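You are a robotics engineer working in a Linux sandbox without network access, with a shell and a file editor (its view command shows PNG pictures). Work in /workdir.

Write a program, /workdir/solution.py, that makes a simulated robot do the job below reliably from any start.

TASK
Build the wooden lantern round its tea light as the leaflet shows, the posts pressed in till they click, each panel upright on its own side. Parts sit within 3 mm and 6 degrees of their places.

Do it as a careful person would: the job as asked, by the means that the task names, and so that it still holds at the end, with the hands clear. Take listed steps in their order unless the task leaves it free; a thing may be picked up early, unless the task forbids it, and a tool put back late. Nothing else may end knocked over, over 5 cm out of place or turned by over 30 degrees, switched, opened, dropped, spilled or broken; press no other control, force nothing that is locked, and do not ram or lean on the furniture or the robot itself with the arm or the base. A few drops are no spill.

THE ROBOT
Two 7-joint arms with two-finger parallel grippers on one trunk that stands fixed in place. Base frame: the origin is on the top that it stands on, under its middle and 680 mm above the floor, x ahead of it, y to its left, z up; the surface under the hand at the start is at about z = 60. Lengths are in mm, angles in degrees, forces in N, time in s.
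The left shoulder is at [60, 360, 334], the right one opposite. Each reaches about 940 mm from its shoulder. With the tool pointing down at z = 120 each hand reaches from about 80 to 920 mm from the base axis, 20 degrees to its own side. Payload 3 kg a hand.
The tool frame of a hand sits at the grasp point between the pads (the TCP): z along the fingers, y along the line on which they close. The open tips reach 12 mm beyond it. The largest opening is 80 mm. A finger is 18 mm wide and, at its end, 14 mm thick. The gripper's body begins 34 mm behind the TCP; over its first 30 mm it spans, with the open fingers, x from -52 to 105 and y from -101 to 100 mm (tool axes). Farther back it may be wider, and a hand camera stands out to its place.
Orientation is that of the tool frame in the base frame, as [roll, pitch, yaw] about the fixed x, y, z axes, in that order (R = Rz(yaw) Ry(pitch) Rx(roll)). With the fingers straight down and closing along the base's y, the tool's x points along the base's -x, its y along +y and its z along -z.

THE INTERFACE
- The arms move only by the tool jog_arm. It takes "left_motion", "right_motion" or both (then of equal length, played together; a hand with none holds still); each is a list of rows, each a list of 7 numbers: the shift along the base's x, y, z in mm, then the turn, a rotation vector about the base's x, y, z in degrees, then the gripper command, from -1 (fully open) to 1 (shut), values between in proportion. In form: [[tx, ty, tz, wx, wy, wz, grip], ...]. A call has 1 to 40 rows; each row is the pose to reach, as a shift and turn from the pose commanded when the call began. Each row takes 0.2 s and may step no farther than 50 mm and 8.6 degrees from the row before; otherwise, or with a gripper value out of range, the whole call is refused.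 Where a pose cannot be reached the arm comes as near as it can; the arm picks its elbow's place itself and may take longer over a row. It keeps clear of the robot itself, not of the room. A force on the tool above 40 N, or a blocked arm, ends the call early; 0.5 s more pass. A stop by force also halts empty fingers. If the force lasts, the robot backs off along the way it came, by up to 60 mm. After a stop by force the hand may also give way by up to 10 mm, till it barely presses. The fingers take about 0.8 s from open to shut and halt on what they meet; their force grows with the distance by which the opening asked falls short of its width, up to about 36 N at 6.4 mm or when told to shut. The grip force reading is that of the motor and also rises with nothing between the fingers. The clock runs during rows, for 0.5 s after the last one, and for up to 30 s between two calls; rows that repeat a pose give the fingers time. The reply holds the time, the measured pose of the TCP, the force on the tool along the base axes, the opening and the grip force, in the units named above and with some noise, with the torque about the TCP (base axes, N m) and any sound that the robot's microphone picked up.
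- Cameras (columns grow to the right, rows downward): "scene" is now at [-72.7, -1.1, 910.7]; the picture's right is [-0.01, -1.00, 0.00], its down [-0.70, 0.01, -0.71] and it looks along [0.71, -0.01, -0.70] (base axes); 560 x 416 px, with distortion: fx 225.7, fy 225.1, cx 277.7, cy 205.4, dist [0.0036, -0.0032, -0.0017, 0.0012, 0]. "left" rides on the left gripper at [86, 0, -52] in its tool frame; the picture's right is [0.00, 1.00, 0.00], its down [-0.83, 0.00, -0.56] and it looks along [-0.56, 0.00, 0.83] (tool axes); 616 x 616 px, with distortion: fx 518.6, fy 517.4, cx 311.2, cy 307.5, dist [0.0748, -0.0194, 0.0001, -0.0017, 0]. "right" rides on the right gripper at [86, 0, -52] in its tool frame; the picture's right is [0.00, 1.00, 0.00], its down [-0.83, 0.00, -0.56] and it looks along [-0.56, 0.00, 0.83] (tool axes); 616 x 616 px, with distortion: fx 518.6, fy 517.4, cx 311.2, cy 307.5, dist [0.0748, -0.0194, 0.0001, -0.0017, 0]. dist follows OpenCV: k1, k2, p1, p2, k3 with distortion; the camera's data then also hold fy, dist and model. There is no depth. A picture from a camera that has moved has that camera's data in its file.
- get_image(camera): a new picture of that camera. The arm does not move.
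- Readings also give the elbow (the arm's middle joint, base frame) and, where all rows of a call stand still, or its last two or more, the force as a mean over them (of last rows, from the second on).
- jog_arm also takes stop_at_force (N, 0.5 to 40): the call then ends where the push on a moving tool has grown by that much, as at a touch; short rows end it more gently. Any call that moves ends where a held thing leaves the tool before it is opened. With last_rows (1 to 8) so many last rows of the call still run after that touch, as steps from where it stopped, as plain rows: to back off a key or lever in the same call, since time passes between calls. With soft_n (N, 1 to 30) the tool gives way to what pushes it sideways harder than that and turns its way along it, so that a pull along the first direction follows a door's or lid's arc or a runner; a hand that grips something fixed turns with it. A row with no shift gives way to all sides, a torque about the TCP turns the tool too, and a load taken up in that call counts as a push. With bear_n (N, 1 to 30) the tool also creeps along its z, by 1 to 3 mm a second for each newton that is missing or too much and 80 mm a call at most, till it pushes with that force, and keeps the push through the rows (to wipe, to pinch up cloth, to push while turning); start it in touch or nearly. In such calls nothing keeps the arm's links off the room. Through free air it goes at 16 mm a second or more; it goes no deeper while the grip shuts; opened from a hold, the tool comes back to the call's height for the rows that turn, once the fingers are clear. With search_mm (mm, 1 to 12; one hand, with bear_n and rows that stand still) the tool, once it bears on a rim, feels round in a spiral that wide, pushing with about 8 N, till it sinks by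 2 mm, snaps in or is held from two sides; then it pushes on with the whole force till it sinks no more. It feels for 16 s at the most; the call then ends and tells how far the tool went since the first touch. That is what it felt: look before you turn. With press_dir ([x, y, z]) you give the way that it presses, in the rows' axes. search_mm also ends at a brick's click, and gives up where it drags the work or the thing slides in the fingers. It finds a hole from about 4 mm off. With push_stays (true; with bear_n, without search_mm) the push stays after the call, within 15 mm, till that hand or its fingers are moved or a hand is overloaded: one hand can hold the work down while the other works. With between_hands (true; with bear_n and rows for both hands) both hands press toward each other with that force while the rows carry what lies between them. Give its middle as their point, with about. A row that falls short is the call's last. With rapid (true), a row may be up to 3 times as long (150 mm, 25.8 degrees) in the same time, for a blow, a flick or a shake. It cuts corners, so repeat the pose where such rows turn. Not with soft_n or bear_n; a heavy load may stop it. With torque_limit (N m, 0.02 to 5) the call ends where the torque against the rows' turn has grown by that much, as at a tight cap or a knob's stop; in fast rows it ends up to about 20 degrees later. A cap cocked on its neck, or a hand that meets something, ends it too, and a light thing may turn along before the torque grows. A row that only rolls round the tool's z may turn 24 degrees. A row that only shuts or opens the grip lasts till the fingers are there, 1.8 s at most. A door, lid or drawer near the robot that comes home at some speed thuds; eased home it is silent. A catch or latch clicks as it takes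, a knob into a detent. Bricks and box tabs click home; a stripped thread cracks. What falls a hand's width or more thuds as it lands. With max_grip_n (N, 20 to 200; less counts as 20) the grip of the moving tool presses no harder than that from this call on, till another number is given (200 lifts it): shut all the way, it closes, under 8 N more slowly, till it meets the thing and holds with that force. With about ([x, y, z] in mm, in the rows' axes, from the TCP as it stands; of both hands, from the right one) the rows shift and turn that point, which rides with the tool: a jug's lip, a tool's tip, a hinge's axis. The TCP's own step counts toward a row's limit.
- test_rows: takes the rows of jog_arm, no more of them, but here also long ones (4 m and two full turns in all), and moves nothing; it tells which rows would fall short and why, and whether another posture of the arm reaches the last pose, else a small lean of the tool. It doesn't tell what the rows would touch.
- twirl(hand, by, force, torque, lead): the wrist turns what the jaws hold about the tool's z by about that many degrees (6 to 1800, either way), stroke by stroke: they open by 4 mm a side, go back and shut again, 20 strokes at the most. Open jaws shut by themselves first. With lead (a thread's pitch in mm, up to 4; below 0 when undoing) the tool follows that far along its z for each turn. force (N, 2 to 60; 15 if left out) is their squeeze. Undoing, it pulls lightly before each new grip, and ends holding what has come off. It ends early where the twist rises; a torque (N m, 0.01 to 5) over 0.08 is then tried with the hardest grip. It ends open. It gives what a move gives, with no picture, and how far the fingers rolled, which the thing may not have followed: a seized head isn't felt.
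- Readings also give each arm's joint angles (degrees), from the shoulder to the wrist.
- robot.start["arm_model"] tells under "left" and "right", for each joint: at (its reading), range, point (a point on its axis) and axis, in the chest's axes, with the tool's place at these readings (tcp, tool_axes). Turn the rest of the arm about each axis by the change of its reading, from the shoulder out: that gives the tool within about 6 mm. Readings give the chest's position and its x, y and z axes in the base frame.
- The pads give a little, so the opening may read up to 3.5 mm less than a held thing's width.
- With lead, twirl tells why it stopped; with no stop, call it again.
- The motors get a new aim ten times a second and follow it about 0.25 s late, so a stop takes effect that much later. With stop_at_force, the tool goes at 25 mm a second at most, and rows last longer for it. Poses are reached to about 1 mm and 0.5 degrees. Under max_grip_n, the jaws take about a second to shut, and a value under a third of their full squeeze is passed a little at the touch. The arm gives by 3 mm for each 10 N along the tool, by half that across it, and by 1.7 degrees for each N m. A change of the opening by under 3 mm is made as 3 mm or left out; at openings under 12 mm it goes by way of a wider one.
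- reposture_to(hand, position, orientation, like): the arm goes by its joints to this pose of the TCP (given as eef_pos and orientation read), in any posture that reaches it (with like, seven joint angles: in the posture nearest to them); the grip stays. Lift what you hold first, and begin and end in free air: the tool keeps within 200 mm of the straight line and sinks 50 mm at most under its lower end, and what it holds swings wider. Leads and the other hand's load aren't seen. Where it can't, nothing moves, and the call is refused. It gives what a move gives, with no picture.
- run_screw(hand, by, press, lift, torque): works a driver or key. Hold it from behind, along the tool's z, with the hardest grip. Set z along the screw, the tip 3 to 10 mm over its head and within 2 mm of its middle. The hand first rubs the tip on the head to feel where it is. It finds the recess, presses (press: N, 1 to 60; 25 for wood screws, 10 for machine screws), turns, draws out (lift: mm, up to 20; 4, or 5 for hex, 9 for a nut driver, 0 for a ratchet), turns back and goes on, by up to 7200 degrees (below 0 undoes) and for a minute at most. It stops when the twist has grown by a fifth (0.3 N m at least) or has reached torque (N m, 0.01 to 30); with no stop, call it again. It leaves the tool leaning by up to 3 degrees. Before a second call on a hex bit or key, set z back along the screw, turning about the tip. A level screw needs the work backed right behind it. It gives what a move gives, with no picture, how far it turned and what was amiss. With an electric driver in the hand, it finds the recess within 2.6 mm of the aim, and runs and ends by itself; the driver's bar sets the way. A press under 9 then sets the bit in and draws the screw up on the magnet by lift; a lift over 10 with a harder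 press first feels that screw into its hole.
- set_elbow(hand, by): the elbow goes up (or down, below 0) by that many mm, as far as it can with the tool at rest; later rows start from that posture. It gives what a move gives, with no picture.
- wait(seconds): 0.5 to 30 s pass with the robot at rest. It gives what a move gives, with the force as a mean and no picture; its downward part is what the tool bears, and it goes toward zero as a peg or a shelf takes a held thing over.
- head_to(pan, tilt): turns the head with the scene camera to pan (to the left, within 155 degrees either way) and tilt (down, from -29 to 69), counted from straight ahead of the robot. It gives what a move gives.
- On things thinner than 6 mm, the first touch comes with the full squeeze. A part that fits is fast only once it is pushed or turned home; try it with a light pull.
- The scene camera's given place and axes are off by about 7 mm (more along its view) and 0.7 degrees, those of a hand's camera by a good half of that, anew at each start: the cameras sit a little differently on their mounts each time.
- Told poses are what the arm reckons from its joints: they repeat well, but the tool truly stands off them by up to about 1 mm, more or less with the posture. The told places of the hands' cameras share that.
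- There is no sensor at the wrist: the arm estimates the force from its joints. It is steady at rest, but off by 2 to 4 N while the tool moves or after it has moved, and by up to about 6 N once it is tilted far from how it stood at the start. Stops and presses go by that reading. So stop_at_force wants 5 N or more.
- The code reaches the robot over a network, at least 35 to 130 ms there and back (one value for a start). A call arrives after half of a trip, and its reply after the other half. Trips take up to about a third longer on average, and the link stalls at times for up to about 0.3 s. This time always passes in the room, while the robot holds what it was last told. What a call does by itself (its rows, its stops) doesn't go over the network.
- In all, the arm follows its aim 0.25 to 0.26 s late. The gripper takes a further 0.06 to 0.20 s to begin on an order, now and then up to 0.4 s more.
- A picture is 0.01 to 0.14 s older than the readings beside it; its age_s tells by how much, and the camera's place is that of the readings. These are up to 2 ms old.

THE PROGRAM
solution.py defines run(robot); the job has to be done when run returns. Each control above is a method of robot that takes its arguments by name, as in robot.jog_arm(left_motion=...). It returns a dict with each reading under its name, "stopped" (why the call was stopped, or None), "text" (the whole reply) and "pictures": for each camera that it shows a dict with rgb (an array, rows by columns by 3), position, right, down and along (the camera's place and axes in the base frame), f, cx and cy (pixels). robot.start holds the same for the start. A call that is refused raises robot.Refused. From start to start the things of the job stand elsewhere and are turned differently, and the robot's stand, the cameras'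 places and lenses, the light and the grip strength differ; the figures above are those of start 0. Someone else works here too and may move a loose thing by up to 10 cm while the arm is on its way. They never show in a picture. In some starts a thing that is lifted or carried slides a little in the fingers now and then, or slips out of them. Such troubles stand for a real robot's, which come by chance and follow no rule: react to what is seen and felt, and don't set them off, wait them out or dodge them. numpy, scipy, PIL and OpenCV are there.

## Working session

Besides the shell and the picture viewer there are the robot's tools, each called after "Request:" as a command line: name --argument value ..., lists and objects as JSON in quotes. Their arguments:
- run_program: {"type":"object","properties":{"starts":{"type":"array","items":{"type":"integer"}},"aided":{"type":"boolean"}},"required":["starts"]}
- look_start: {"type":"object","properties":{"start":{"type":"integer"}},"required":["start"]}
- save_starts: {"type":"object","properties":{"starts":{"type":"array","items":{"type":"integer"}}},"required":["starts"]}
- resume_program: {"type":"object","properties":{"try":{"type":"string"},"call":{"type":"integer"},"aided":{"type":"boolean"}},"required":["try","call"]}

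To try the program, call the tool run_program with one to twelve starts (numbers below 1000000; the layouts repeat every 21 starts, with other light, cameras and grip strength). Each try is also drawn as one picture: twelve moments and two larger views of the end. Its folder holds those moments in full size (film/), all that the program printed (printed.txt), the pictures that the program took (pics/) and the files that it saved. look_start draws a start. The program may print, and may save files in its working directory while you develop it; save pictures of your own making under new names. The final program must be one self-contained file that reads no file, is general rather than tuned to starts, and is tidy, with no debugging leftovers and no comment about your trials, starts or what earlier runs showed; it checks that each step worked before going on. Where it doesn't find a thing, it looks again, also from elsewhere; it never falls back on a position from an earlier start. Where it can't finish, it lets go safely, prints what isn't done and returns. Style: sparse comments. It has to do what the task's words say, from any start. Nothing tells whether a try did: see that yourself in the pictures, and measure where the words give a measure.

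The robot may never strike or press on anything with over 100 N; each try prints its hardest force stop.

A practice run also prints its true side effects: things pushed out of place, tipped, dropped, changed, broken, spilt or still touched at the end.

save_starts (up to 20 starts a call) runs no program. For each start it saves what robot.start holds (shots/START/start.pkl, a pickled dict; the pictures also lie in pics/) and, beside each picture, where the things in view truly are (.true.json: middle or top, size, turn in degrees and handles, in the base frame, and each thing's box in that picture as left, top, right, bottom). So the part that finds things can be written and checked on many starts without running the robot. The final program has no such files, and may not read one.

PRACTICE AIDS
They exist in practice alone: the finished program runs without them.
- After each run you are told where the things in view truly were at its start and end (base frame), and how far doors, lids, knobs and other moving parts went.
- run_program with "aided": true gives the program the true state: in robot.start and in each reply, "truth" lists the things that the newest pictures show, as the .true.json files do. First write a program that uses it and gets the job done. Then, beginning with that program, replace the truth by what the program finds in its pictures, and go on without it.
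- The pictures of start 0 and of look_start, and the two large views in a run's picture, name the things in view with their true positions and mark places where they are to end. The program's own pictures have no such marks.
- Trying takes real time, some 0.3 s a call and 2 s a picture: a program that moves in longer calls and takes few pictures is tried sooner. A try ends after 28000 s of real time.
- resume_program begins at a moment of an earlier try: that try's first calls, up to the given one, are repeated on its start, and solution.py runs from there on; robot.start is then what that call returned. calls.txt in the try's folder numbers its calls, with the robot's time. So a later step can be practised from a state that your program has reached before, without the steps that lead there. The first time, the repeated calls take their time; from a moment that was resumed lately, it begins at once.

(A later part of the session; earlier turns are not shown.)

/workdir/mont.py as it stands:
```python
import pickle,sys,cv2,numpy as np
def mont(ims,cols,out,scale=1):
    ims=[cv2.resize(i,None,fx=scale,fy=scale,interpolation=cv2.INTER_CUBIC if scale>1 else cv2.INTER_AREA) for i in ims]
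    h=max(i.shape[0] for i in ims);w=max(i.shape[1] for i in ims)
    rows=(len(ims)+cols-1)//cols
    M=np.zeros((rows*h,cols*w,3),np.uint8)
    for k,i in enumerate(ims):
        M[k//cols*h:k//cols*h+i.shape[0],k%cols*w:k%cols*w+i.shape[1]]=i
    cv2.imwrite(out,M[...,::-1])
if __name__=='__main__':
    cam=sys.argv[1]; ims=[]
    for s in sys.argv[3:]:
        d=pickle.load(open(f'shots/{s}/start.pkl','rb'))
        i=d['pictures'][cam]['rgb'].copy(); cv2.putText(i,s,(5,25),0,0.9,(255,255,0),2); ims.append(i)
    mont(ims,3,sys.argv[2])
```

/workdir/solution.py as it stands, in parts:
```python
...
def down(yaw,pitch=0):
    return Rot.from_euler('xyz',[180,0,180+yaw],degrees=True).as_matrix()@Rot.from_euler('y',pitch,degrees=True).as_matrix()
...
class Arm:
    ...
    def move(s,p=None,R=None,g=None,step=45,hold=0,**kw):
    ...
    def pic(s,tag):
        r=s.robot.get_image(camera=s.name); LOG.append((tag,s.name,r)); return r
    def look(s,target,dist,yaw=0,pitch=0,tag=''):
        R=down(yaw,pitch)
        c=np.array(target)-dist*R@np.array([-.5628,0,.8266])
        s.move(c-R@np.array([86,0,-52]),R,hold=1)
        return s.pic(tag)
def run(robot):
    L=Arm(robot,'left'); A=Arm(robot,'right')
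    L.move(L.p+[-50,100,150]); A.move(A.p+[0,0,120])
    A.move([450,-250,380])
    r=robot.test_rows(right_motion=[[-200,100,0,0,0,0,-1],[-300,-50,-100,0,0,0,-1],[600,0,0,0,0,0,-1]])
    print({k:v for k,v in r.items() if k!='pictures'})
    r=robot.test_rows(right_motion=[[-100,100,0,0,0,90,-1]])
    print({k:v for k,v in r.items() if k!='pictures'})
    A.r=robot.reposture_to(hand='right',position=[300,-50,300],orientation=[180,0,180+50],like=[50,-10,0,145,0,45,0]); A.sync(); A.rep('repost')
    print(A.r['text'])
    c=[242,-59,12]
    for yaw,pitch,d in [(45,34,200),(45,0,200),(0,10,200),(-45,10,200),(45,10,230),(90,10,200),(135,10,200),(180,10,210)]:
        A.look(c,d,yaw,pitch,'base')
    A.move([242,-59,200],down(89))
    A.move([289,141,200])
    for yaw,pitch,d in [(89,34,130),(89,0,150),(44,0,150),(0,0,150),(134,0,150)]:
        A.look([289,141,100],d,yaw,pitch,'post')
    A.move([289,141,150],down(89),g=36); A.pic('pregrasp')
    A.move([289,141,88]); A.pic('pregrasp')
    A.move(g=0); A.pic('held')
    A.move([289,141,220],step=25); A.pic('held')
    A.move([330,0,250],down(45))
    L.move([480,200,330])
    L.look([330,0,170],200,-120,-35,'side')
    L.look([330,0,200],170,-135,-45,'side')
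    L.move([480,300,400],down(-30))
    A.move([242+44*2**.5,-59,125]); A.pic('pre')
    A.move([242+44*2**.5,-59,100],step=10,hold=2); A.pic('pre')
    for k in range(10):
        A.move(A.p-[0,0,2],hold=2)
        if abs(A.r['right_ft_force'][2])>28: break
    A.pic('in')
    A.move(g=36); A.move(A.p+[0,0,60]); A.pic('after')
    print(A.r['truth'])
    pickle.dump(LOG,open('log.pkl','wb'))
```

View /workdir/v/a.png

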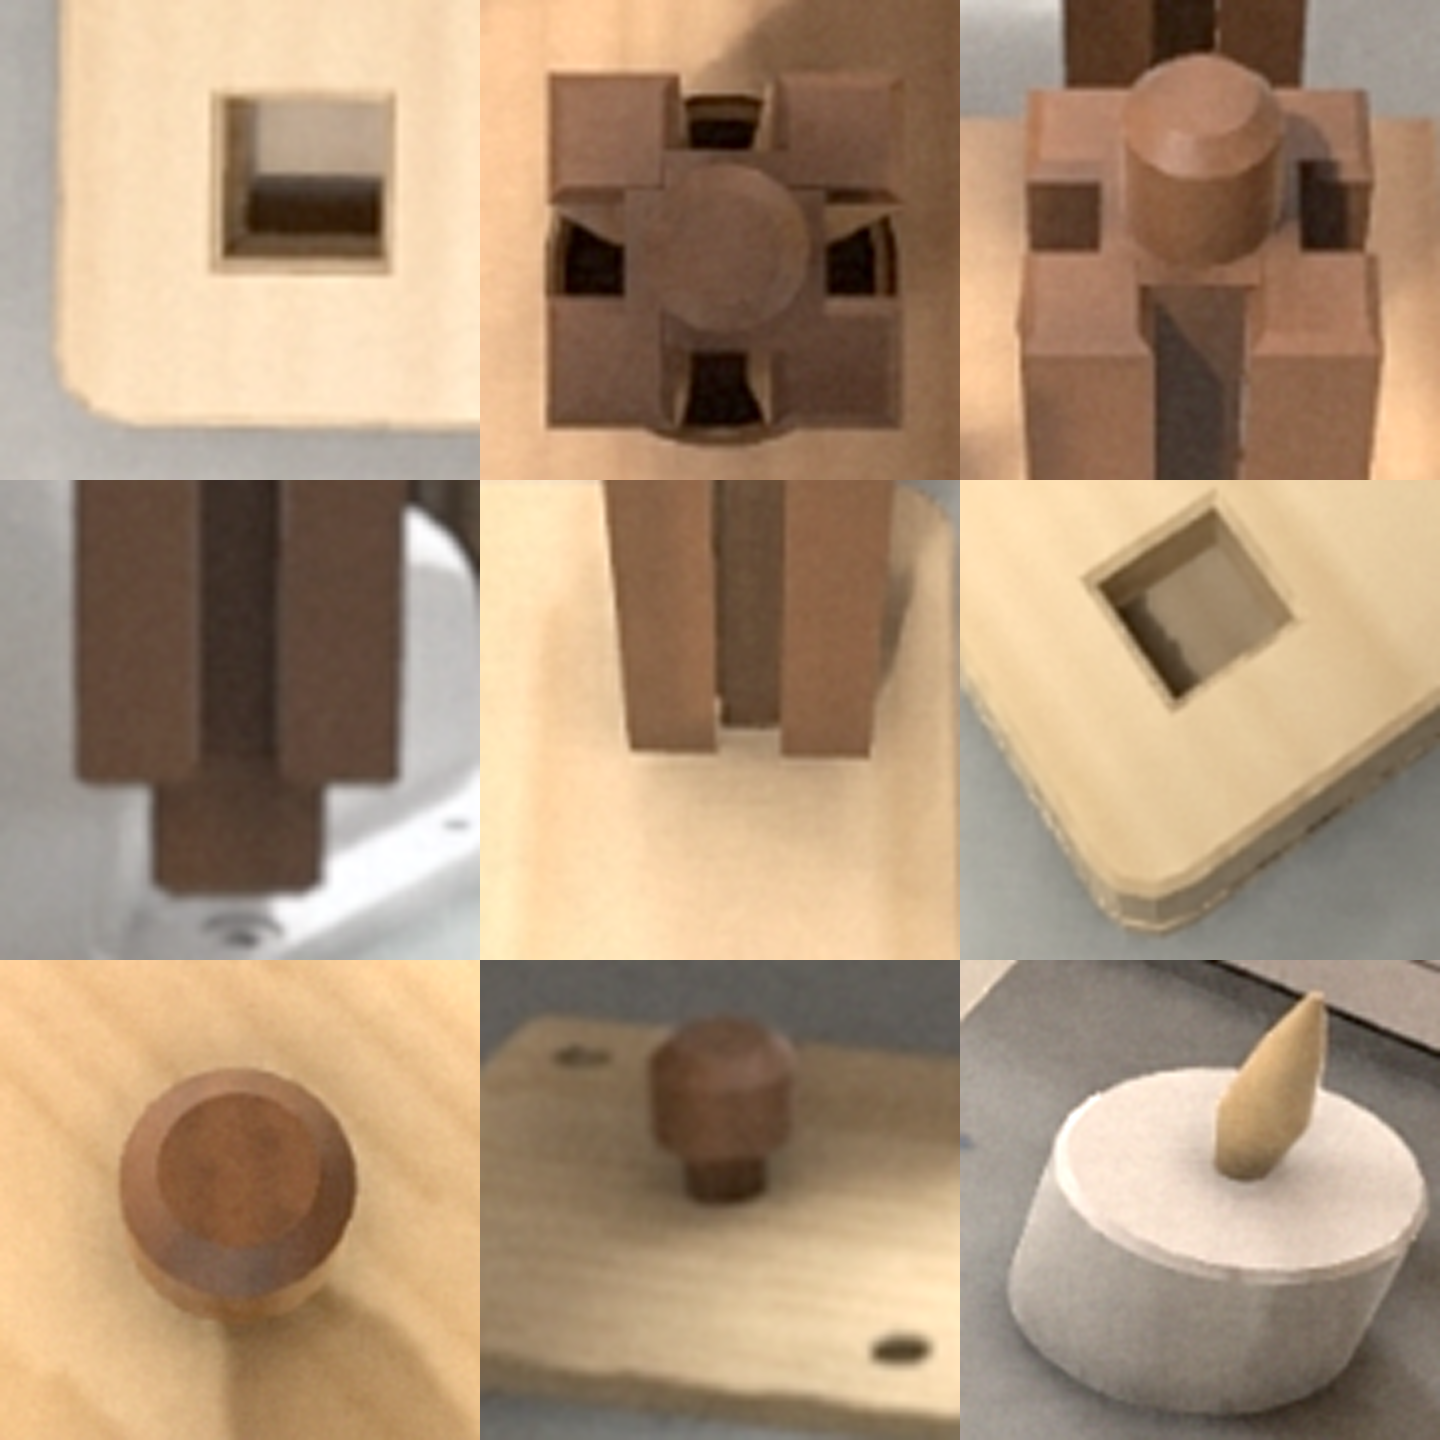

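```bash
mkdir -p /workdir/src; cd /workdir; cat > src/a_head.py <<'E'
"""Builds the wooden lantern: tea light, four posts, four panels, roof."""
import itertools

import cv2
import numpy as np
from scipy.ndimage import gaussian_filter1d, maximum_filter
from scipy.spatial.transform import Rotation

X, Y, Z = np.eye(3)
HANDS = ("left", "right")
CAMERA_AT = np.array([86.0, 0.0, -52.0])
CAMERA_ALONG = np.array([-0.5628, 0.0, 0.8266])


class Trouble(Exception):
    """A step went wrong in a way that another attempt may mend."""


# ---------------------------------------------------------------- poses

def turn(vector):
    return Rotation.from_rotvec(np.asarray(vector, float), degrees=True).as_matrix()


def turn_of(matrix):
    return Rotation.from_matrix(matrix).as_rotvec(degrees=True)


def pose(at=(0, 0, 0), yaw=0.0, axes=None):
    T = np.eye(4)
    T[:3, :3] = turn(Z * yaw) if axes is None else axes
    T[:3, 3] = at
    return T


def shifted(T, by):
    return pose(T[:3, 3] + by, axes=T[:3, :3])


def nudged(T, twist):
    return pose(T[:3, 3] + twist[:3], axes=turn(twist[3:]) @ T[:3, :3])


def offset(A, B):
    """The shift and turn that lead from pose A to pose B."""
    return np.r_[B[:3, 3] - A[:3, 3], turn_of(B[:3, :3] @ A[:3, :3].T)]


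def apply(T, points):
    return np.asarray(points) @ T[:3, :3].T + T[:3, 3]


def yaw_of(T):
    return np.degrees(np.arctan2(T[1, 0], T[0, 0]))


def lean_of(T):
    return np.degrees(np.arccos(np.clip(T[2, 2], -1, 1)))


def wrap(angle, period=360.0):
    return (angle + period / 2) % period - period / 2


inv = np.linalg.inv
norm = np.linalg.norm
E
cat > src/b_shapes.py <<'E'


# ---------------------------------------------------------------- shapes of the parts

def rectangle(a, b=None, at=(0, 0)):
    b = a if b is None else b
    return np.array([[a, b], [-a, b], [-a, -b], [a, -b]], float) + at


def circle(radius, at=(0, 0), n=32):
    a = np.arange(n) * 2 * np.pi / n
    return radius * np.c_[np.cos(a), np.sin(a)] + at


def rounded(half, radius):
    arc = circle(radius, n=12)
    return np.vstack([np.roll(arc, -3 * k, 0)[:4] + c for k, c in enumerate(rectangle(half - radius))])


def outward(outline):
    step = np.roll(outline, -1, 0) - outline
    return np.c_[step[:, 1], -step[:, 0], np.zeros(len(step))] / norm(step, axis=1)[:, None]


class Shape:
    """Edge samples to fit, colour samples to search by, and boxes that hide and block."""

    def __init__(self, period, spacing=4.0):
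        self.period, self.spacing = period, spacing
        self.edges = np.zeros((0, 13))
        self.boxes = np.zeros((0, 6))
        self.patches = []
        self.hides_itself = False

    def edge(self, a, b, face, other, rim_only=False):
        a, b = np.asarray(a, float), np.asarray(b, float)
        length = norm(b - a)
        n = max(1, round(length / self.spacing))
        rows = [np.r_[a + (b - a) * (k + 1) / (n + 1), (b - a) / length, face, other, rim_only] for k in range(n)]
        self.edges = np.vstack([self.edges, rows])

    def ring(self, outline, z, face=Z, slope=0.0):
        for a, b, side in zip(outline, np.roll(outline, -1, 0), outward(outline)):
            self.edge([*a, z], [*b, z], side + Z * slope if face is not None else Z,
                      -side if face is None and slope else side if face is None else face)

    def hole(self, outline, z):
        for a, b in zip(outline, np.roll(outline, -1, 0)):
            self.edge([*a, z], [*b, z], Z, Z)

    def walls(self, outline, low, high, rim_only=False):
        sides = outward(outline)
        for p, side, before in zip(outline, sides, np.roll(sides, 1, 0)):
            if np.cross(before, side)[2] > 0:
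                self.edge([*p, low], [*p, high], side, before, rim_only)

    def prism(self, outline, low, high, round_=False):
        self.ring(outline, high)
        self.ring(outline, low, -Z)
        self.walls(outline, low, high, round_)

    def box(self, a, b, low, high, at=(0, 0)):
        self.boxes = np.vstack([self.boxes, [*at, (low + high) / 2, a, b, (high - low) / 2]])

    def patch(self, colour, outline, z, weight):
        self.patches.append((colour, np.c_[outline, np.full(len(outline), z)], weight))


PITCH = 42.0
CORNERS = rectangle(PITCH)
BASE_TOP, RECESS_FLOOR, TENON, POST_BODY_TOP, POST_LENGTH = 12.0, 8.0, 8.0, 98.0, 106.0
PANEL_HEIGHT, ROOF_PLATE = 89.0, 6.0


def base_shape(hole=5.8, rec=20.6, ch=1.0):
    s = Shape(90)
    s.hole(rounded(58 - ch, 4), BASE_TOP)
    s.ring(rounded(58, 5), BASE_TOP - ch)
    for c in CORNERS:
        s.hole(rectangle(hole, at=c), BASE_TOP)
    s.hole(circle(rec), BASE_TOP)
    s.box(58, 58, 0, BASE_TOP)
    return s


def post_shape(g=2.4, ch=0.7):
    s = Shape(90, 5.0)
    for c in rectangle(1):
        leg = rectangle((9 - g) / 2, at=c * (9 + g) / 2)
        s.prism(leg, TENON, POST_BODY_TOP - ch)
        s.box((9 - g) / 2, (9 - g) / 2, TENON, POST_BODY_TOP - ch, c * (9 + g) / 2)
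    s.box(5, 5, 0, POST_BODY_TOP)
    s.box(3, 3, POST_BODY_TOP, POST_LENGTH)
    s.hides_itself = True
    return s
E
cat > src/c_vision.py <<'E'


# ---------------------------------------------------------------- pictures

class Thing:
    def __init__(self, kind, T, shape=None):
        self.kind, self.T, self.shape = kind, T, shape or SHAPES[kind]

    @property
    def at(self):
        return self.T[:3, 3]


class View:
    """One picture; `mount` is the shared estimate of how its camera sits off its told place."""

    def __init__(self, picture, mount):
        self.image = picture["rgb"].astype(np.float32)
        self.told = pose(picture["position"], axes=np.c_[picture["right"], picture["down"], picture["along"]])
        self.focal = np.array([picture["f"], picture.get("fy", picture["f"])])
        self.middle = np.array([picture["cx"], picture["cy"]])
        self.lens = np.asarray(picture.get("dist", np.zeros(5)), float)
        self.mount = mount
        self.slack = np.zeros(6)
        self.fingers = []

    @property
    def T(self):
        return self.told @ nudged(np.eye(4), self.mount + self.slack)

    def project(self, points):
        T = self.T
        c = (points - T[:3, 3]) @ T[:3, :3]
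        depth = c[..., 2]
        x, y = (np.clip(c[..., k] / np.maximum(depth, 1.0), -1.6, 1.6) for k in (0, 1))
        k1, k2, p1, p2, k3 = self.lens
        r2 = x * x + y * y
        radial = 1 + r2 * (k1 + r2 * (k2 + r2 * k3))
        u = x * radial + 2 * p1 * x * y + p2 * (r2 + 2 * x * x)
        v = y * radial + 2 * p2 * x * y + p1 * (r2 + 2 * y * y)
        pixels = np.stack([u, v], -1) * self.focal + self.middle
        height, width = self.image.shape[:2]
        inside = (depth > 20) & (pixels > 4).all(-1) & (pixels[..., 0] < width - 5) & (pixels[..., 1] < height - 5)
        return pixels, inside

    def hidden(self, points, things, grow):
        eye = self.T[:3, 3]
        blocked = np.zeros(len(points), bool)
        for thing in things:
            back = inv(thing.T)
            start = apply(back, points)[:, None]
            ray = apply(back, eye) - start + 1e-9
            centre, half = thing.shape.boxes[:, :3], thing.shape.boxes[:, 3:] + grow
            a, b = (centre - half - start) / ray, (centre + half - start) / ray
            near, far = np.minimum(a, b).max(2), np.maximum(a, b).min(2)
            blocked |= ((near < far) & (far > 0) & (near < 1)).any(1)
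        return blocked

    def visible_edges(self, thing, others):
        edges = thing.shape.edges
        ray = apply(inv(thing.T), self.T[:3, 3]) - edges[:, :3]
        one, two = (edges[:, 6:9] * ray).sum(1) > 0, (edges[:, 9:12] * ray).sum(1) > 0
        edges = edges[np.where(edges[:, 12] > 0, one != two, one | two)]
        points = apply(thing.T, edges[:, :3])
        keep = self.project(points)[1]
        keep &= ~self.hidden(points, [o for o in list(others) + self.fingers if o is not thing], 0.7)
        if thing.shape.hides_itself:
            keep &= ~self.hidden(points, [thing], -0.2)
        return edges[keep]

    def normals(self, points, tangents):
        pixels = self.project(points)[0]
        along = self.project(points + 0.1 * tangents)[0] - pixels
        along /= norm(along, axis=1)[:, None] + 1e-9
        return pixels, along, np.c_[-along[:, 1], along[:, 0]]

    def profiles(self, pixels, along, across, steps):
        """Edge strength at the given steps along each sample's normal."""
        grid = (pixels[:, None, None] + across[:, None, None] * steps[None, :, None, None]
                + along[:, None, None] * np.arange(-2, 3)[None, None, :, None]).astype(np.float32)
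        grid = grid.reshape(len(pixels), -1, 2)
        strip = cv2.remap(self.image, grid, None, cv2.INTER_LINEAR, borderMode=cv2.BORDER_REPLICATE)
        strip = strip.reshape(len(pixels), len(steps), 5, 3).mean(2)
        slope = gaussian_filter1d(strip, 1.3, axis=1, order=1, mode="nearest") * 2
        level = gaussian_filter1d(strip.mean(2), 4, axis=1, mode="nearest")
        return norm(slope, axis=2), level + 25


def measure(view, thing, others, reach):
    """For each visible edge sample: the offset of the best edge nearby, and how that offset follows the point."""
    edges = view.visible_edges(thing, others)
    if not len(edges):
        return None
    points = apply(thing.T, edges[:, :3])
    pixels, along, across = view.normals(points, edges[:, 3:6] @ thing.T[:3, :3].T)
    steps = np.arange(-2 * reach - 3, 2 * reach + 3.01, 0.5)
    slope, level = view.profiles(pixels, along, across, steps)
    left, mid, right = slope[:, :-2], slope[:, 1:-1], slope[:, 2:]
    contrast = mid / level[:, 1:-1]
    peak = (mid > left) & (mid >= right) & (contrast > 0.025)
    where = steps[1:-1] + 0.25 * (left - right) / np.minimum(left - 2 * mid + right, -1e-6)
    merit = peak * np.minimum(contrast, 0.4) * np.exp(-0.5 * np.minimum((where / reach) ** 2, 50))
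    best = np.arange(len(edges)), merit.argmax(1)
    found = peak[best] & (np.abs(where[best]) < 2 * reach + 1)
    rate = np.stack([((view.project(points + 0.1 * axis)[0] - pixels) * across).sum(1) * 10 for axis in np.eye(3)], 1)
    return points, np.where(found, where[best], 99.0), rate, found * np.minimum(contrast[best] / 0.1, 1.0), edges


def twist_rows(rate, arms):
    return np.c_[rate, np.radians(np.cross(arms, rate))]


def robust(misses, scale):
    return np.clip(1 - (misses / (2.5 * scale)) ** 2, 0, 1) ** 2
E
cat > dev.py <<'E'
import pickle,json,glob,os,sys
import numpy as np,cv2
np.set_printoptions(precision=2,suppress=True,linewidth=170)
def load_pic(path):
    d=json.load(open(path[:-4]+'.json')); d={k:(np.array(v) if isinstance(v,list) else v) for k,v in d.items()}
    d['rgb']=cv2.imread(path)[...,::-1].copy(); return d
def draw(S,view,things,others=None,sc=2,reach=1.0):
    im=cv2.resize(view.image.astype(np.uint8),None,fx=sc,fy=sc,interpolation=cv2.INTER_CUBIC)
    for t in things:
        m=S.measure(view,t,others if others is not None else things,reach)
        if m is None: continue
        px=view.project(m[0])[0]
        for p,e in zip(px,m[1]):
            cv2.circle(im,(int(round(((p[0]+.5)*sc-.5)*16)),int(round(((p[1]+.5)*sc-.5)*16))),16,(0,255,0) if abs(e)<.8 else (255,0,255),-1,cv2.LINE_AA,4)
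    return im[::-1,::-1].copy()
E
cat > t1.py <<'E'
import types,dev,pickle,numpy as np
from mont import mont
S=types.ModuleType('S'); exec(''.join(open(f'src/{f}.py').read() for f in ['a_head','b_shapes','c_vision']),S.__dict__)
LOG=pickle.load(open('runs/005_start7/log.pkl','rb'))
mount=np.zeros(6)
V=[(tag,S.View(r['pictures'][n],mount),r) for tag,n,r in LOG if n=='right']
def fit(things,views,mount,reaches,slack=(.3,.05)):
    for reach in reaches:
        n=6*len(things)+6+6*len(views); H=np.zeros((n,n)); b=np.zeros(n); m0=6*len(things)
        for vi,v in enumerate(views):
            for ti,t in enumerate(things):
                m=S.measure(v,t,things,reach)
                if m is None: continue
                P,e,g,w,_=m; w=w*S.robust(e,reach*.6)
                J=np.zeros((len(P),n)); J[:,6*ti:6*ti+6]=S.twist_rows(g,P-t.at)
                Rc=v.told[:3,:3]; c=-S.twist_rows(g@Rc,(P-v.T[:3,3])@Rc)
                J[:,m0:m0+6]=c; J[:,m0+6+6*vi:m0+12+6*vi]=c
                H+=J.T@(J*w[:,None]); b+=J.T@(w*e)
            i=m0+6+6*vi+np.arange(6); pr=1/np.repeat(slack,3)**2; H[i,i]+=pr; b[i]-=pr*v.slack
        i=m0+np.arange(6); pr=1/np.repeat([4,.5],3)**2; H[i,i]+=pr; b[i]-=pr*mount
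        for ti,t in enumerate(things):
            i=6*ti+np.arange(6); pr=1/np.array([20,20,20,.3,.3,10])**2; H[i,i]+=pr
            b[i[3:5]]-=pr[3:5]*np.degrees([-t.T[1,2],t.T[0,2]])
        d=np.linalg.solve(H,b)
        for ti,t in enumerate(things): t.T=S.nudged(t.T,d[6*ti:6*ti+6])
        mount+=d[m0:m0+6]
        for vi,v in enumerate(views): v.slack+=d[m0+6+6*vi:m0+12+6*vi]
if __name__=='__main__':
    base=S.Thing('base',S.pose([242,-59,0],45),S.base_shape())
    bv=[v for t,v,r in V if t=='base']
    fit([base],bv,mount,[12,12,10,8,8,6,6,4,4,3,3,2,2,1.5,1,1,1])
    print(base.at,S.yaw_of(base.T),S.lean_of(base.T),mount)
    for v in bv: print(v.slack)
    for v in bv:
        P,e,g,w,E=S.measure(v,base,[],1.5)
        out=np.c_[E[:,4],-E[:,3],0*E[:,3]]@base.T[:3,:3].T; mm=e/(g*out).sum(1); ok=w>.3
        r=np.abs(E[:,:2]).max(1); s=''
        for nm,sel in [('top',(r>56.5)&(E[:,2]>11.5)),('low',(r>56.5)&(E[:,2]<11.5)),('holeout',(r>47.7)&(r<48)),('holein',(np.abs(np.abs(E[:,:2])-36.2).min(1)<.05)&(r<47.5)),('rec',r<25)]:
            s+=f' {nm} {np.percentile(mm[sel&ok],[20,50,80])} {(sel&ok).sum()}/{sel.sum()}'
        print(s)
    posts=[S.Thing('post',S.pose([x,y,5],-91),S.post_shape()) for x,y in [(230,202),(290,201),(229,142),(289,141)]]
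    pv=[v for t,v,r in V if t=='post']
    fit([base]+posts,bv+pv,mount,[4,4,3,3,2,2,1.5,1,1,1])
    for p in [base]+posts: print(p.at,S.yaw_of(p.T),S.lean_of(p.T))
    print(mount)
    for v in pv: print(v.slack)
    mont([dev.draw(S,bv[1],[base]),dev.draw(S,pv[2],posts)],2,'v/a.png',.7)
E
time python3 t1.py
```

```text
[241.45 -60.41   0.53] 44.340709538538455 0.1193054045411901 [ 1.59 -1.58 -2.58  0.47 -0.04 -0.23]
[ 0.08 -0.02 -0.02  0.    0.01  0.  ]
[ 0.19 -0.06 -0.1  -0.    0.01  0.01]
[-0.04  0.11  0.09 -0.01 -0.01  0.  ]
[ 0.04 -0.06 -0.06  0.01  0.01 -0.01]
[-0.15  0.07 -0.16 -0.02 -0.02  0.  ]
[-0.09  0.01  0.2   0.01 -0.   -0.02]
[ 0.02 -0.13 -0.23  0.01  0.01  0.01]
[-0.03  0.06  0.27  0.   -0.01 -0.  ]
 top [0.17 0.5  0.61] 112/112 low [-0.55 -0.22 -0.1 ] 112/112 holeout [-0.96  0.04  0.09] 24/24 holein [-0.33 -0.2   0.17] 24/24 rec [-0.26 -0.13 -0.04] 32/32
 top [0.06 0.38 0.67] 108/112 low [-0.19 -0.03  0.01] 112/112 holeout [-0.16 -0.03  0.11] 24/24 holein [-0.32 -0.16  0.23] 24/24 rec [-0.42 -0.16  0.  ] 32/32
 top [0.11 0.23 0.96] 112/112 low [-0.2  -0.05  0.01] 112/112 holeout [-0.64 -0.    0.1 ] 24/24 holein [-0.67  0.05  0.16] 24/24 rec [-0.51 -0.15 -0.07] 32/32
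 top [0.12 0.47 0.66] 112/112 low [-0.12 -0.07 -0.02] 112/112 holeout [-0.96 -0.03  0.07] 24/24 holein [-0.54 -0.3   0.18] 24/24 rec [-0.62 -0.11 -0.06] 32/32
 top [0.13 0.38 0.99] 112/112 low [-0.35 -0.15 -0.04] 112/112 holeout [-0.88 -0.71 -0.2 ] 24/24 holein [-0.8  -0.12  0.15] 24/24 rec [-1.33 -0.62 -0.06] 32/32
 top [0.06 0.18 0.4 ] 111/112 low [-0.2  -0.06  0.03] 112/112 holeout [-0.64 -0.07  0.  ] 24/24 holein [-0.59 -0.05  0.21] 24/24 rec [-0.48 -0.17 -0.09] 32/32
 top [0.1  0.28 0.66] 112/112 low [-0.13 -0.08 -0.01] 112/112 holeout [-0.17  0.03  0.08] 24/24 holein [-0.38 -0.01  0.22] 24/24 rec [-0.2  -0.12 -0.07] 32/32
 top [-0.01  0.08  0.25] 112/112 low [-0.17 -0.06  0.04] 112/112 holeout [-0.73 -0.11  0.02] 24/24 holein [-0.62 -0.01  0.26] 24/24 rec [-0.52 -0.16 -0.08] 32/32
[241.45 -60.37   0.4 ] 44.499779938093624 0.10859268978596784
[229.47 200.12   5.14] -90.63747142997676 0.09743717400384223
[289.52 199.4    5.09] -90.65945864106378 0.0443198703010525
[228.72 140.11   5.11] -90.60355021608358 0.09803960561002054
[288.8  139.31   5.12] -90.68938557347602 0.04899007406929961
[ 1.35 -1.5  -2.57  0.52  0.03 -0.38]
[-0.05 -0.22 -0.02 -0.01  0.01 -0.  ]
[-0.07  0.05 -0.07  0.01 -0.01 -0.01]
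[ 0.11 -0.03 -0.21  0.02  0.    0.01]
[-0.03 -0.09 -0.04  0.   -0.   -0.02]
[ 0.09 -0.12 -0.05  0.02  0.01  0.02]
real	0m3.589s
user	0m6.058s
sys	0m0.263s
```

View /workdir/v/a.png

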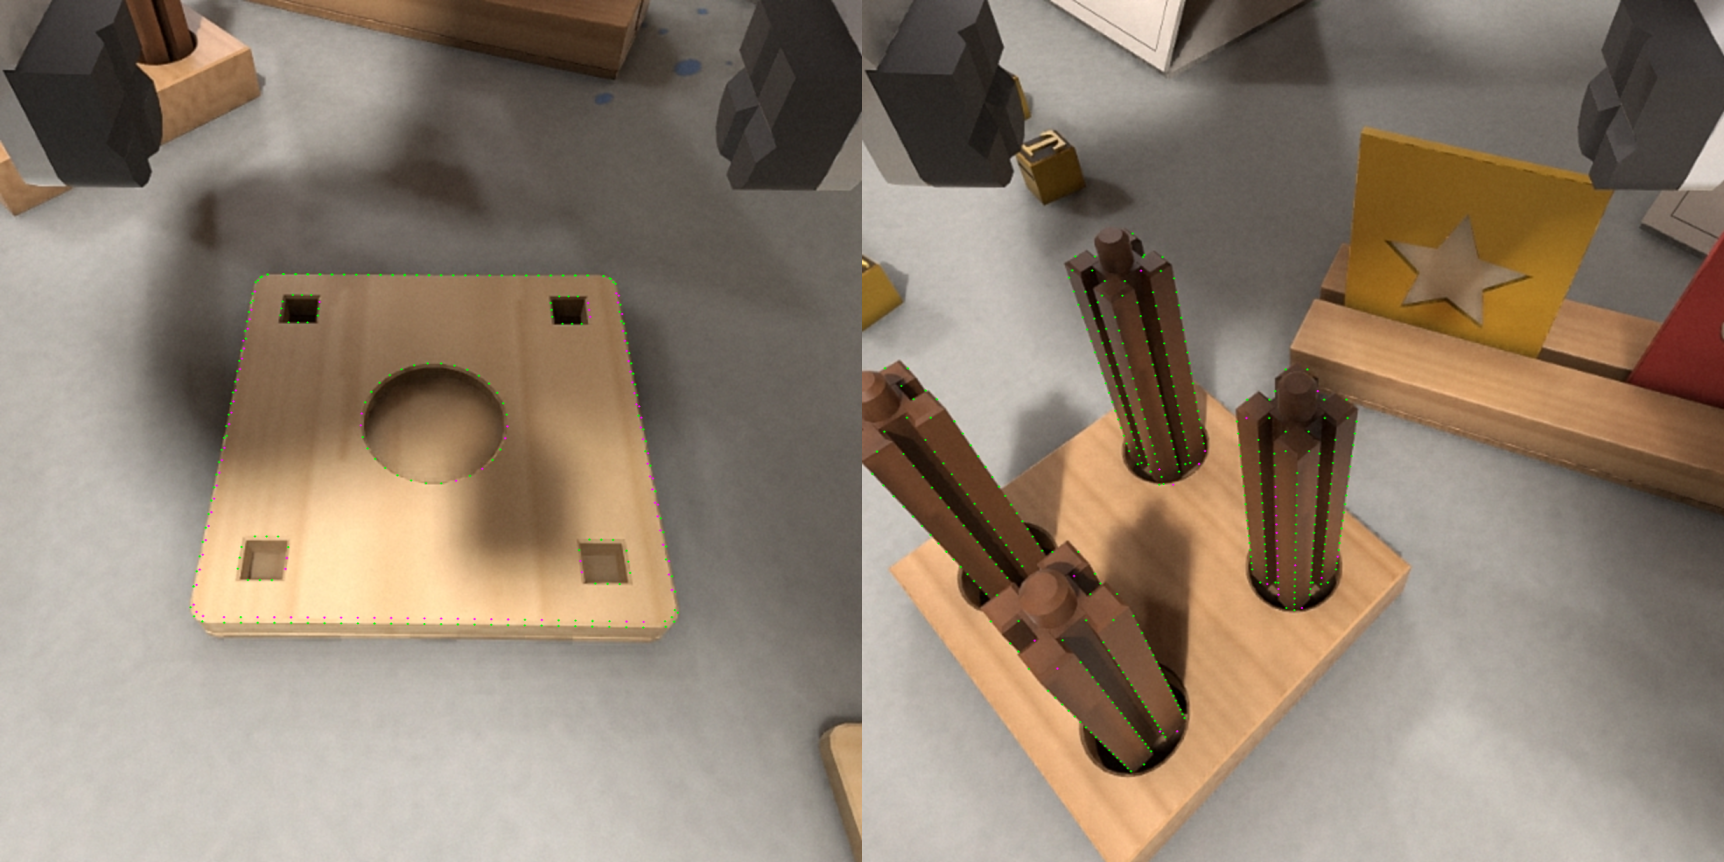

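```bash
cd /workdir; cp solution.py exp1.py; python3 - <<'E'
s=open('exp1.py').read()
s=s[:s.index('def run(robot)')]+'''def run(robot):
    L=Arm(robot,'left'); A=Arm(robot,'right')
    L.move(L.p+[-50,100,150]); A.move(A.p+[0,0,120])
    A.move([450,-250,380]); A.move([300,-50,300],down(45))
    c=[242,-59,12]
    for yaw,pitch,d in [(45,34,200),(45,0,200),(-45,10,200),(135,10,200)]:
        A.look(c,d,yaw,pitch,'base')
    A.move([300,-50,250],down(45,20))
    for g in (60,40,20,0,80):
        A.move(g=g); A.pic('fingers')
    A.look([461,-47,20],160,0,10,'light')
    A.look([461,-47,20],160,60,0,'light')
    A.move([400,0,250],down(23))
    A.look([416,121,50],230,23,0,'panel')
    A.look([416,121,50],230,113,20,'panel')
    A.move([380,100,330],down(113,20)); 
    A.move([380,100,330],down(203,20))
    A.look([416,121,50],230,203,15,'panel')
    A.move([380,0,330],down(113))
    A.move([380,-60,400],down(0))
    A.look([590,-60,140],430,0,-15,'leaflet')
    A.move([500,-250,450],down(0))
    A.look([630,-60,130],480,70,15,'leaflet')
    A.look([630,-60,130],420,0,40,'leaflet')
    A.move([400,-150,350],down(90))
    A.look([0,0,120],380,172,-25,'mast')
    A.look([0,0,300],380,172,-50,'mast')
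    A.move([400,-150,350],down(90))
    A.move([450,-450,480],down(0))
    L.move([400,100,350],down(-45))
    for yaw,pitch,d in [(-45,30,260),(-45,0,230),(-135,10,230),(20,10,230)]:
        L.look(c,d,yaw,pitch,'base')
    L.move([300,-60,260],down(-60))
    for yaw,pitch,d in [(-60,10,180),(-100,0,180),(-20,0,180),(-70,-20,180)]:
        L.look([250,-256,15],d,yaw,pitch,'roof')
    L.move([400,100,350],down(-45)); L.move([450,300,400],down(-45))
    A.move([400,-150,400],down(0))
    L.look([400,-150,450],300,-90,-60,'hand')
    A.move(R=down(90)); L.pic('hand')
    A.move(R=down(45,-30)); L.pic('hand')
    L.move([450,350,480],down(0))
    A.move([461,-47,100],down(0),g=60); A.pic('light')
    A.move([461,-47,18]); A.move(g=0); A.move([461,-47,130]); A.pic('heldlight')
    A.move([241.5,-60.4,130],down(45)); A.move([241.5,-60.4,36],hold=2); A.pic('heldlight')
    for k in range(8):
        A.move(A.p-[0,0,2],hold=2)
        if abs(A.r['right_ft_force'][2])>4: break
    A.pic('heldlight')
    A.move(A.p+[0,0,2.5],hold=2)
    A.move(A.p+[70,10,0],step=8,hold=2); A.pic('heldlight')
    print([t for t in A.pic('x')['truth'] if t['name'] in('lantern base','battery tea light')])
    A.move(R=down(65),hold=2)
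    print([t for t in A.pic('x')['truth'] if t['name'] in('lantern base','battery tea light')])
    A.move(g=60); A.move(A.p+[0,0,90]); A.pic('after')
    pickle.dump(LOG,open('log.pkl','wb'))
'''
open('solution.py','w').write(s)
E
```

```text
(no output)
```

Request:
run_program --starts '[7]' --aided true

```text
start 7: the program ran to its end; ended at 146 s after 107 calls; force stops 0; side effects: none; picture: runs/006_start7/film.png
truly, at the start (base frame, mm): lantern base middle [242.0, -59.0, 6.0], turned 45.0 degrees; battery tea light middle [461.0, -47.0, 18.0], turned -107.0 degrees; fir panel middle [431.0, -227.0, 49.0], turned -111.0 degrees; house panel middle [394.0, -324.0, 49.0], turned -111.0 degrees; star panel middle [395.0, 168.0, 49.0], turned -67.0 degrees; heart panel middle [436.0, 73.0, 49.0], turned -67.0 degrees; lantern roof middle [250.0, -256.0, 17.0], turned -43.0 degrees; corner post middle [230.0, 202.0, 58.0], turned -91.0 degrees; corner post middle [290.0, 201.0, 58.0], turned -91.0 degrees; corner post middle [229.0, 142.0, 58.0], turned -91.0 degrees; corner post middle [289.0, 141.0, 58.0], turned -91.0 degrees; panel holder middle [413.0, -276.0, 11.0], turned -111.0 degrees; leaflet middle [614.0, -60.0, 133.0], turned -90.0 degrees; panel holder middle [416.0, 121.0, 11.0], turned -67.0 degrees; letter t type middle [355.0, 360.0, 12.0], turned -97.0 degrees; leaflet middle [544.0, 600.0, 133.0], turned -90.0 degrees
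truly, at the end (base frame, mm): lantern base middle [242.0, -59.0, 6.0], turned 45.0 degrees; battery tea light middle [461.0, -47.0, 18.0], turned -107.0 degrees; fir panel middle [431.0, -227.0, 49.0], turned -111.0 degrees; house panel middle [394.0, -324.0, 49.0], turned -111.0 degrees; star panel middle [395.0, 168.0, 49.0], turned -67.0 degrees; heart panel middle [436.0, 73.0, 49.0], turned -67.0 degrees; lantern roof middle [250.0, -256.0, 17.0], turned -43.0 degrees; corner post middle [230.0, 202.0, 58.0], turned -91.0 degrees; corner post middle [290.0, 201.0, 58.0], turned -91.0 degrees; corner post middle [229.0, 142.0, 58.0], turned -91.0 degrees; corner post middle [289.0, 141.0, 58.0], turned -91.0 degrees
t of reach, approached as far as the arm can: row 1 (row 1: joint 2 at its end (1 is at the shoulder); short by 3.0 mm and 0.0 degrees)']
mv right 132.6 [241.5 -60.4  28. ] [216.0, -210.8, 536.2] [-130.9, 24.1, -60.2] [31.7, -98.7, 1.3, 165.8, 17.0, 61.7, -77.5] F [-0.9, -1.5, 0.8] w 0.0 21.3 None []
mv right 133.9 [241.5 -60.4  26. ] [216.0, -210.7, 534.2] [-130.9, 24.1, -60.2] [31.7, -99.0, 1.3, 166.2, 17.0, 61.7, -77.5] F [-0.9, -0.9, 0.8] w 0.0 21.1 None []
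mv right 134.7 [241.5 -60.4  24. ] [216.0, -210.7, 534.2] [-130.9, 24.1, -60.2] [31.7, -99.0, 1.3, 166.2, 17.0, 61.7, -77.5] F [-1.0, -1.1, 0.9] w 0.0 20.6 None ['right hand out of reach, approached as far as the arm can: row 1 (row 1: joint 2 at its end (1 is at the shoulder); short by 3.0 mm and 0.0 degrees)']
mv right 136.0 [241.5 -60.4  22. ] [217.0, -209.8, 533.2] [-130.9, 24.1, -60.2] [31.8, -98.9, 1.4, 166.4, 17.1, 61.4, -77.5] F [-0.9, -1.6, 0.6] w 0.0 20.8 None []
mv right 137.3 [241.5 -60.4  20. ] [218.2, -209.9, 531.4] [-130.9, 24.1, -60.2] [30.9, -98.9, 1.5, 166.6, 18.0, 61.4, -78.4] F [-0.7, -1.2, 0.8] w 0.0 20.8 None []
mv right 139.2 [241.5 -60.4  22.5] [217.0, -209.8, 533.6] [-130.9, 24.1, -60.2] [31.8, -98.8, 1.4, 166.3, 17.1, 61.4, -77.5] F [-1.0, -1.3, 0.5] w 0.0 21.2 None []
mv right 142.0 [311.5 -50.4  22.5] [285.6, -200.8, 532.0] [-130.9, 24.1, -60.2] [32.3, -83.9, -3.2, 164.8, 15.9, 48.7, -83.2] F [-2.2, -0.8, 1.1] w 0.0 21.6 None []
[{'name': 'lantern base', 'centre': [242.0, -59.0, 6.0], 'size': [116.0, 116.0, 12.0], 'yaw': 45.0, 'tilt': 0, 'foot_top_z': [0.0, 12.0]}, {'name': 'battery tea light', 'centre': [461.0, -47.0, 18.0], 'size': [38.0, 38.0, 36.0], 'yaw': -107.0, 'tilt': 0, 'foot_top_z': [0.0, 36.0]}]
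mv right 143.7 [311.5 -50.4  22.5] [286.1, -200.9, 532.0] [-131.3, 24.1, -40.5] [42.9, -80.6, -16.0, 160.9, 14.8, 54.7, -98.6] F [-1.8, 0.5, -0.2] w 0.0 21.7 None []
[{'name': 'lantern base', 'centre': [242.0, -59.0, 6.0], 'size': [116.0, 116.0, 12.0], 'yaw': 45.0, 'tilt': 0, 'foot_top_z': [0.0, 12.0]}, {'name': 'battery tea light', 'centre': [461.0, -47.0, 18.0], 'size': [38.0, 38.0, 36.0], 'yaw': -107.0, 'tilt': 0, 'foot_top_z': [0.0, 36.0]}]
mv right 145.1 [311.5 -50.4  22.5] [286.1, -200.9, 531.9] [-131.2, 24.1, -40.5] [42.9, -80.6, -16.0, 160.9, 14.9, 54.7, -98.5] F [-1.7, 0.5, -0.1] w 60.3 0.1 None []
mv right 146.0 [311.5 -50.4 112.5] [285.8, -200.3, 622.9] [-131.5, 24.0, -40.6] [45.5, -72.8, -13.6, 145.3, 14.8, 61.5, -94.2] F [-0.4, 1.4, 0.1] w 60.3 0.0 None []
```

```bash
cd /workdir; R=runs/006_start7; grep -n "out of reach" $R/printed.txt | head -5 | cut -c1-400; python3 - <<'E'
import pickle,cv2
from mont import mont
L=pickle.load(open('runs/006_start7/log.pkl','rb'))
print([(i,t,n) for i,(t,n,r) in enumerate(L)])
ims=[]
for i,(t,n,r) in enumerate(L):
    if t in('panel','leaflet','mast','hand') or i==7:
        im=r['pictures'][n]['rgb'][::-1,::-1].copy(); cv2.putText(im,f'{i} {t}',(5,20),0,.7,(255,255,0),2); ims.append(im)
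mont(ims,4,'v/a.png',.75)
E
```

```text
28:mv right 58.8 [704.5 -60.  452.8] [628.4, -120.2, 493.5] [176.5, -21.8, -128.2] [17.6, 42.4, 22.8, 30.0, -22.4, 130.6, -24.9] F [0.7, 0.6, -0.6] w 79.6 0.1 None ['right hand out of reach, approached as far as the arm can: row 3 (row 3: the arm is stretched; short by 3.0 mm and 1.0 degrees)']
51:mv right 121.7 [461. -47. 100.] [327.8, -206.0, 433.5] [-130.6, 24.2, -83.9] [78.0, -98.5, -33.6, 173.7, -75.0, 68.1, -7.3] F [-2.6, -2.5, 1.3] w 59.4 0.0 None ['right hand out of reach, approached as far as the arm can: row 1 (row 1: joint 2, 4 at its end (1 is at the shoulder); short by 31.0 mm and 5.0 degrees)']
52:mv right 122.5 [461. -47.  18.] [327.8, -205.9, 431.7] [-130.6, 24.2, -83.9] [77.8, -98.7, -33.8, 173.9, -75.3, 68.0, -7.3] F [-2.3, -2.1, 1.2] w 59.4 0.0 None ['right hand out of reach, approached as far as the arm can: row 1 (row 1: joint 2, 4 at its end (1 is at the shoulder); short by 39.0 mm and 0.0 degrees)']
55:mv right 126.9 [241.5 -60.4 130. ] [213.7, -211.9, 544.5] [-130.9, 24.0, -60.2] [48.6, -98.5, -3.8, 164.9, -2.5, 60.3, -61.3] F [-1.4, -0.3, -0.8] w 0.0 20.9 None ['right hand out of reach, approached as far as the arm can: row 4 (row 4: joint 2 at its end (1 is at the shoulder); short by 32.0 mm and 7.0 degrees)']
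56:mv right 127.9 [241.5 -60.4  36. ] [214.1, -211.8, 539.7] [-130.9, 24.1, -60.3] [34.2, -98.6, 0.6, 165.3, 14.1, 61.6, -74.9] F [-1.1, -1.2, 0.5] w 0.0 21.8 None ['right hand out of reach, approached as far as the arm can: row 1 (row 1: joint 2 at its end (1 is at the shoulder); short by 28.0 mm and 0.0 degrees)']
[(0, 'base', 'right'), (1, 'base', 'right'), (2, 'base', 'right'), (3, 'base', 'right'), (4, 'fingers', 'right'), (5, 'fingers', 'right'), (6, 'fingers', 'right'), (7, 'fingers', 'right'), (8, 'fingers', 'right'), (9, 'light', 'right'), (10, 'light', 'right'), (11, 'panel', 'right'), (12, 'panel', 'right'), (13, 'panel', 'right'), (14, 'leaflet', 'right'), (15, 'leaflet', 'right'), (16, 'leaflet', 'right'), (17, 'mast', 'right'), (18, 'mast', 'right'), (19, 'base', 'left'), (20, 'base', 'left'), (21, 'base', 'left'), (22, 'base', 'left'), (23, 'roof', 'left'), (24, 'roof', 'left'), (25, 'roof', 'left'), (26, 'roof', 'left'), (27, 'hand', 'left'), (28, 'hand', 'left'), (29, 'hand', 'left'), (30, 'light', 'right'), (31, 'heldlight', 'right'), (32, 'heldlight', 'right'), (33, 'heldlight', 'right'), (34, 'heldlight', 'right'), (35, 'x', 'right'), (36, 'x', 'right'), (37, 'after', 'right')]
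```

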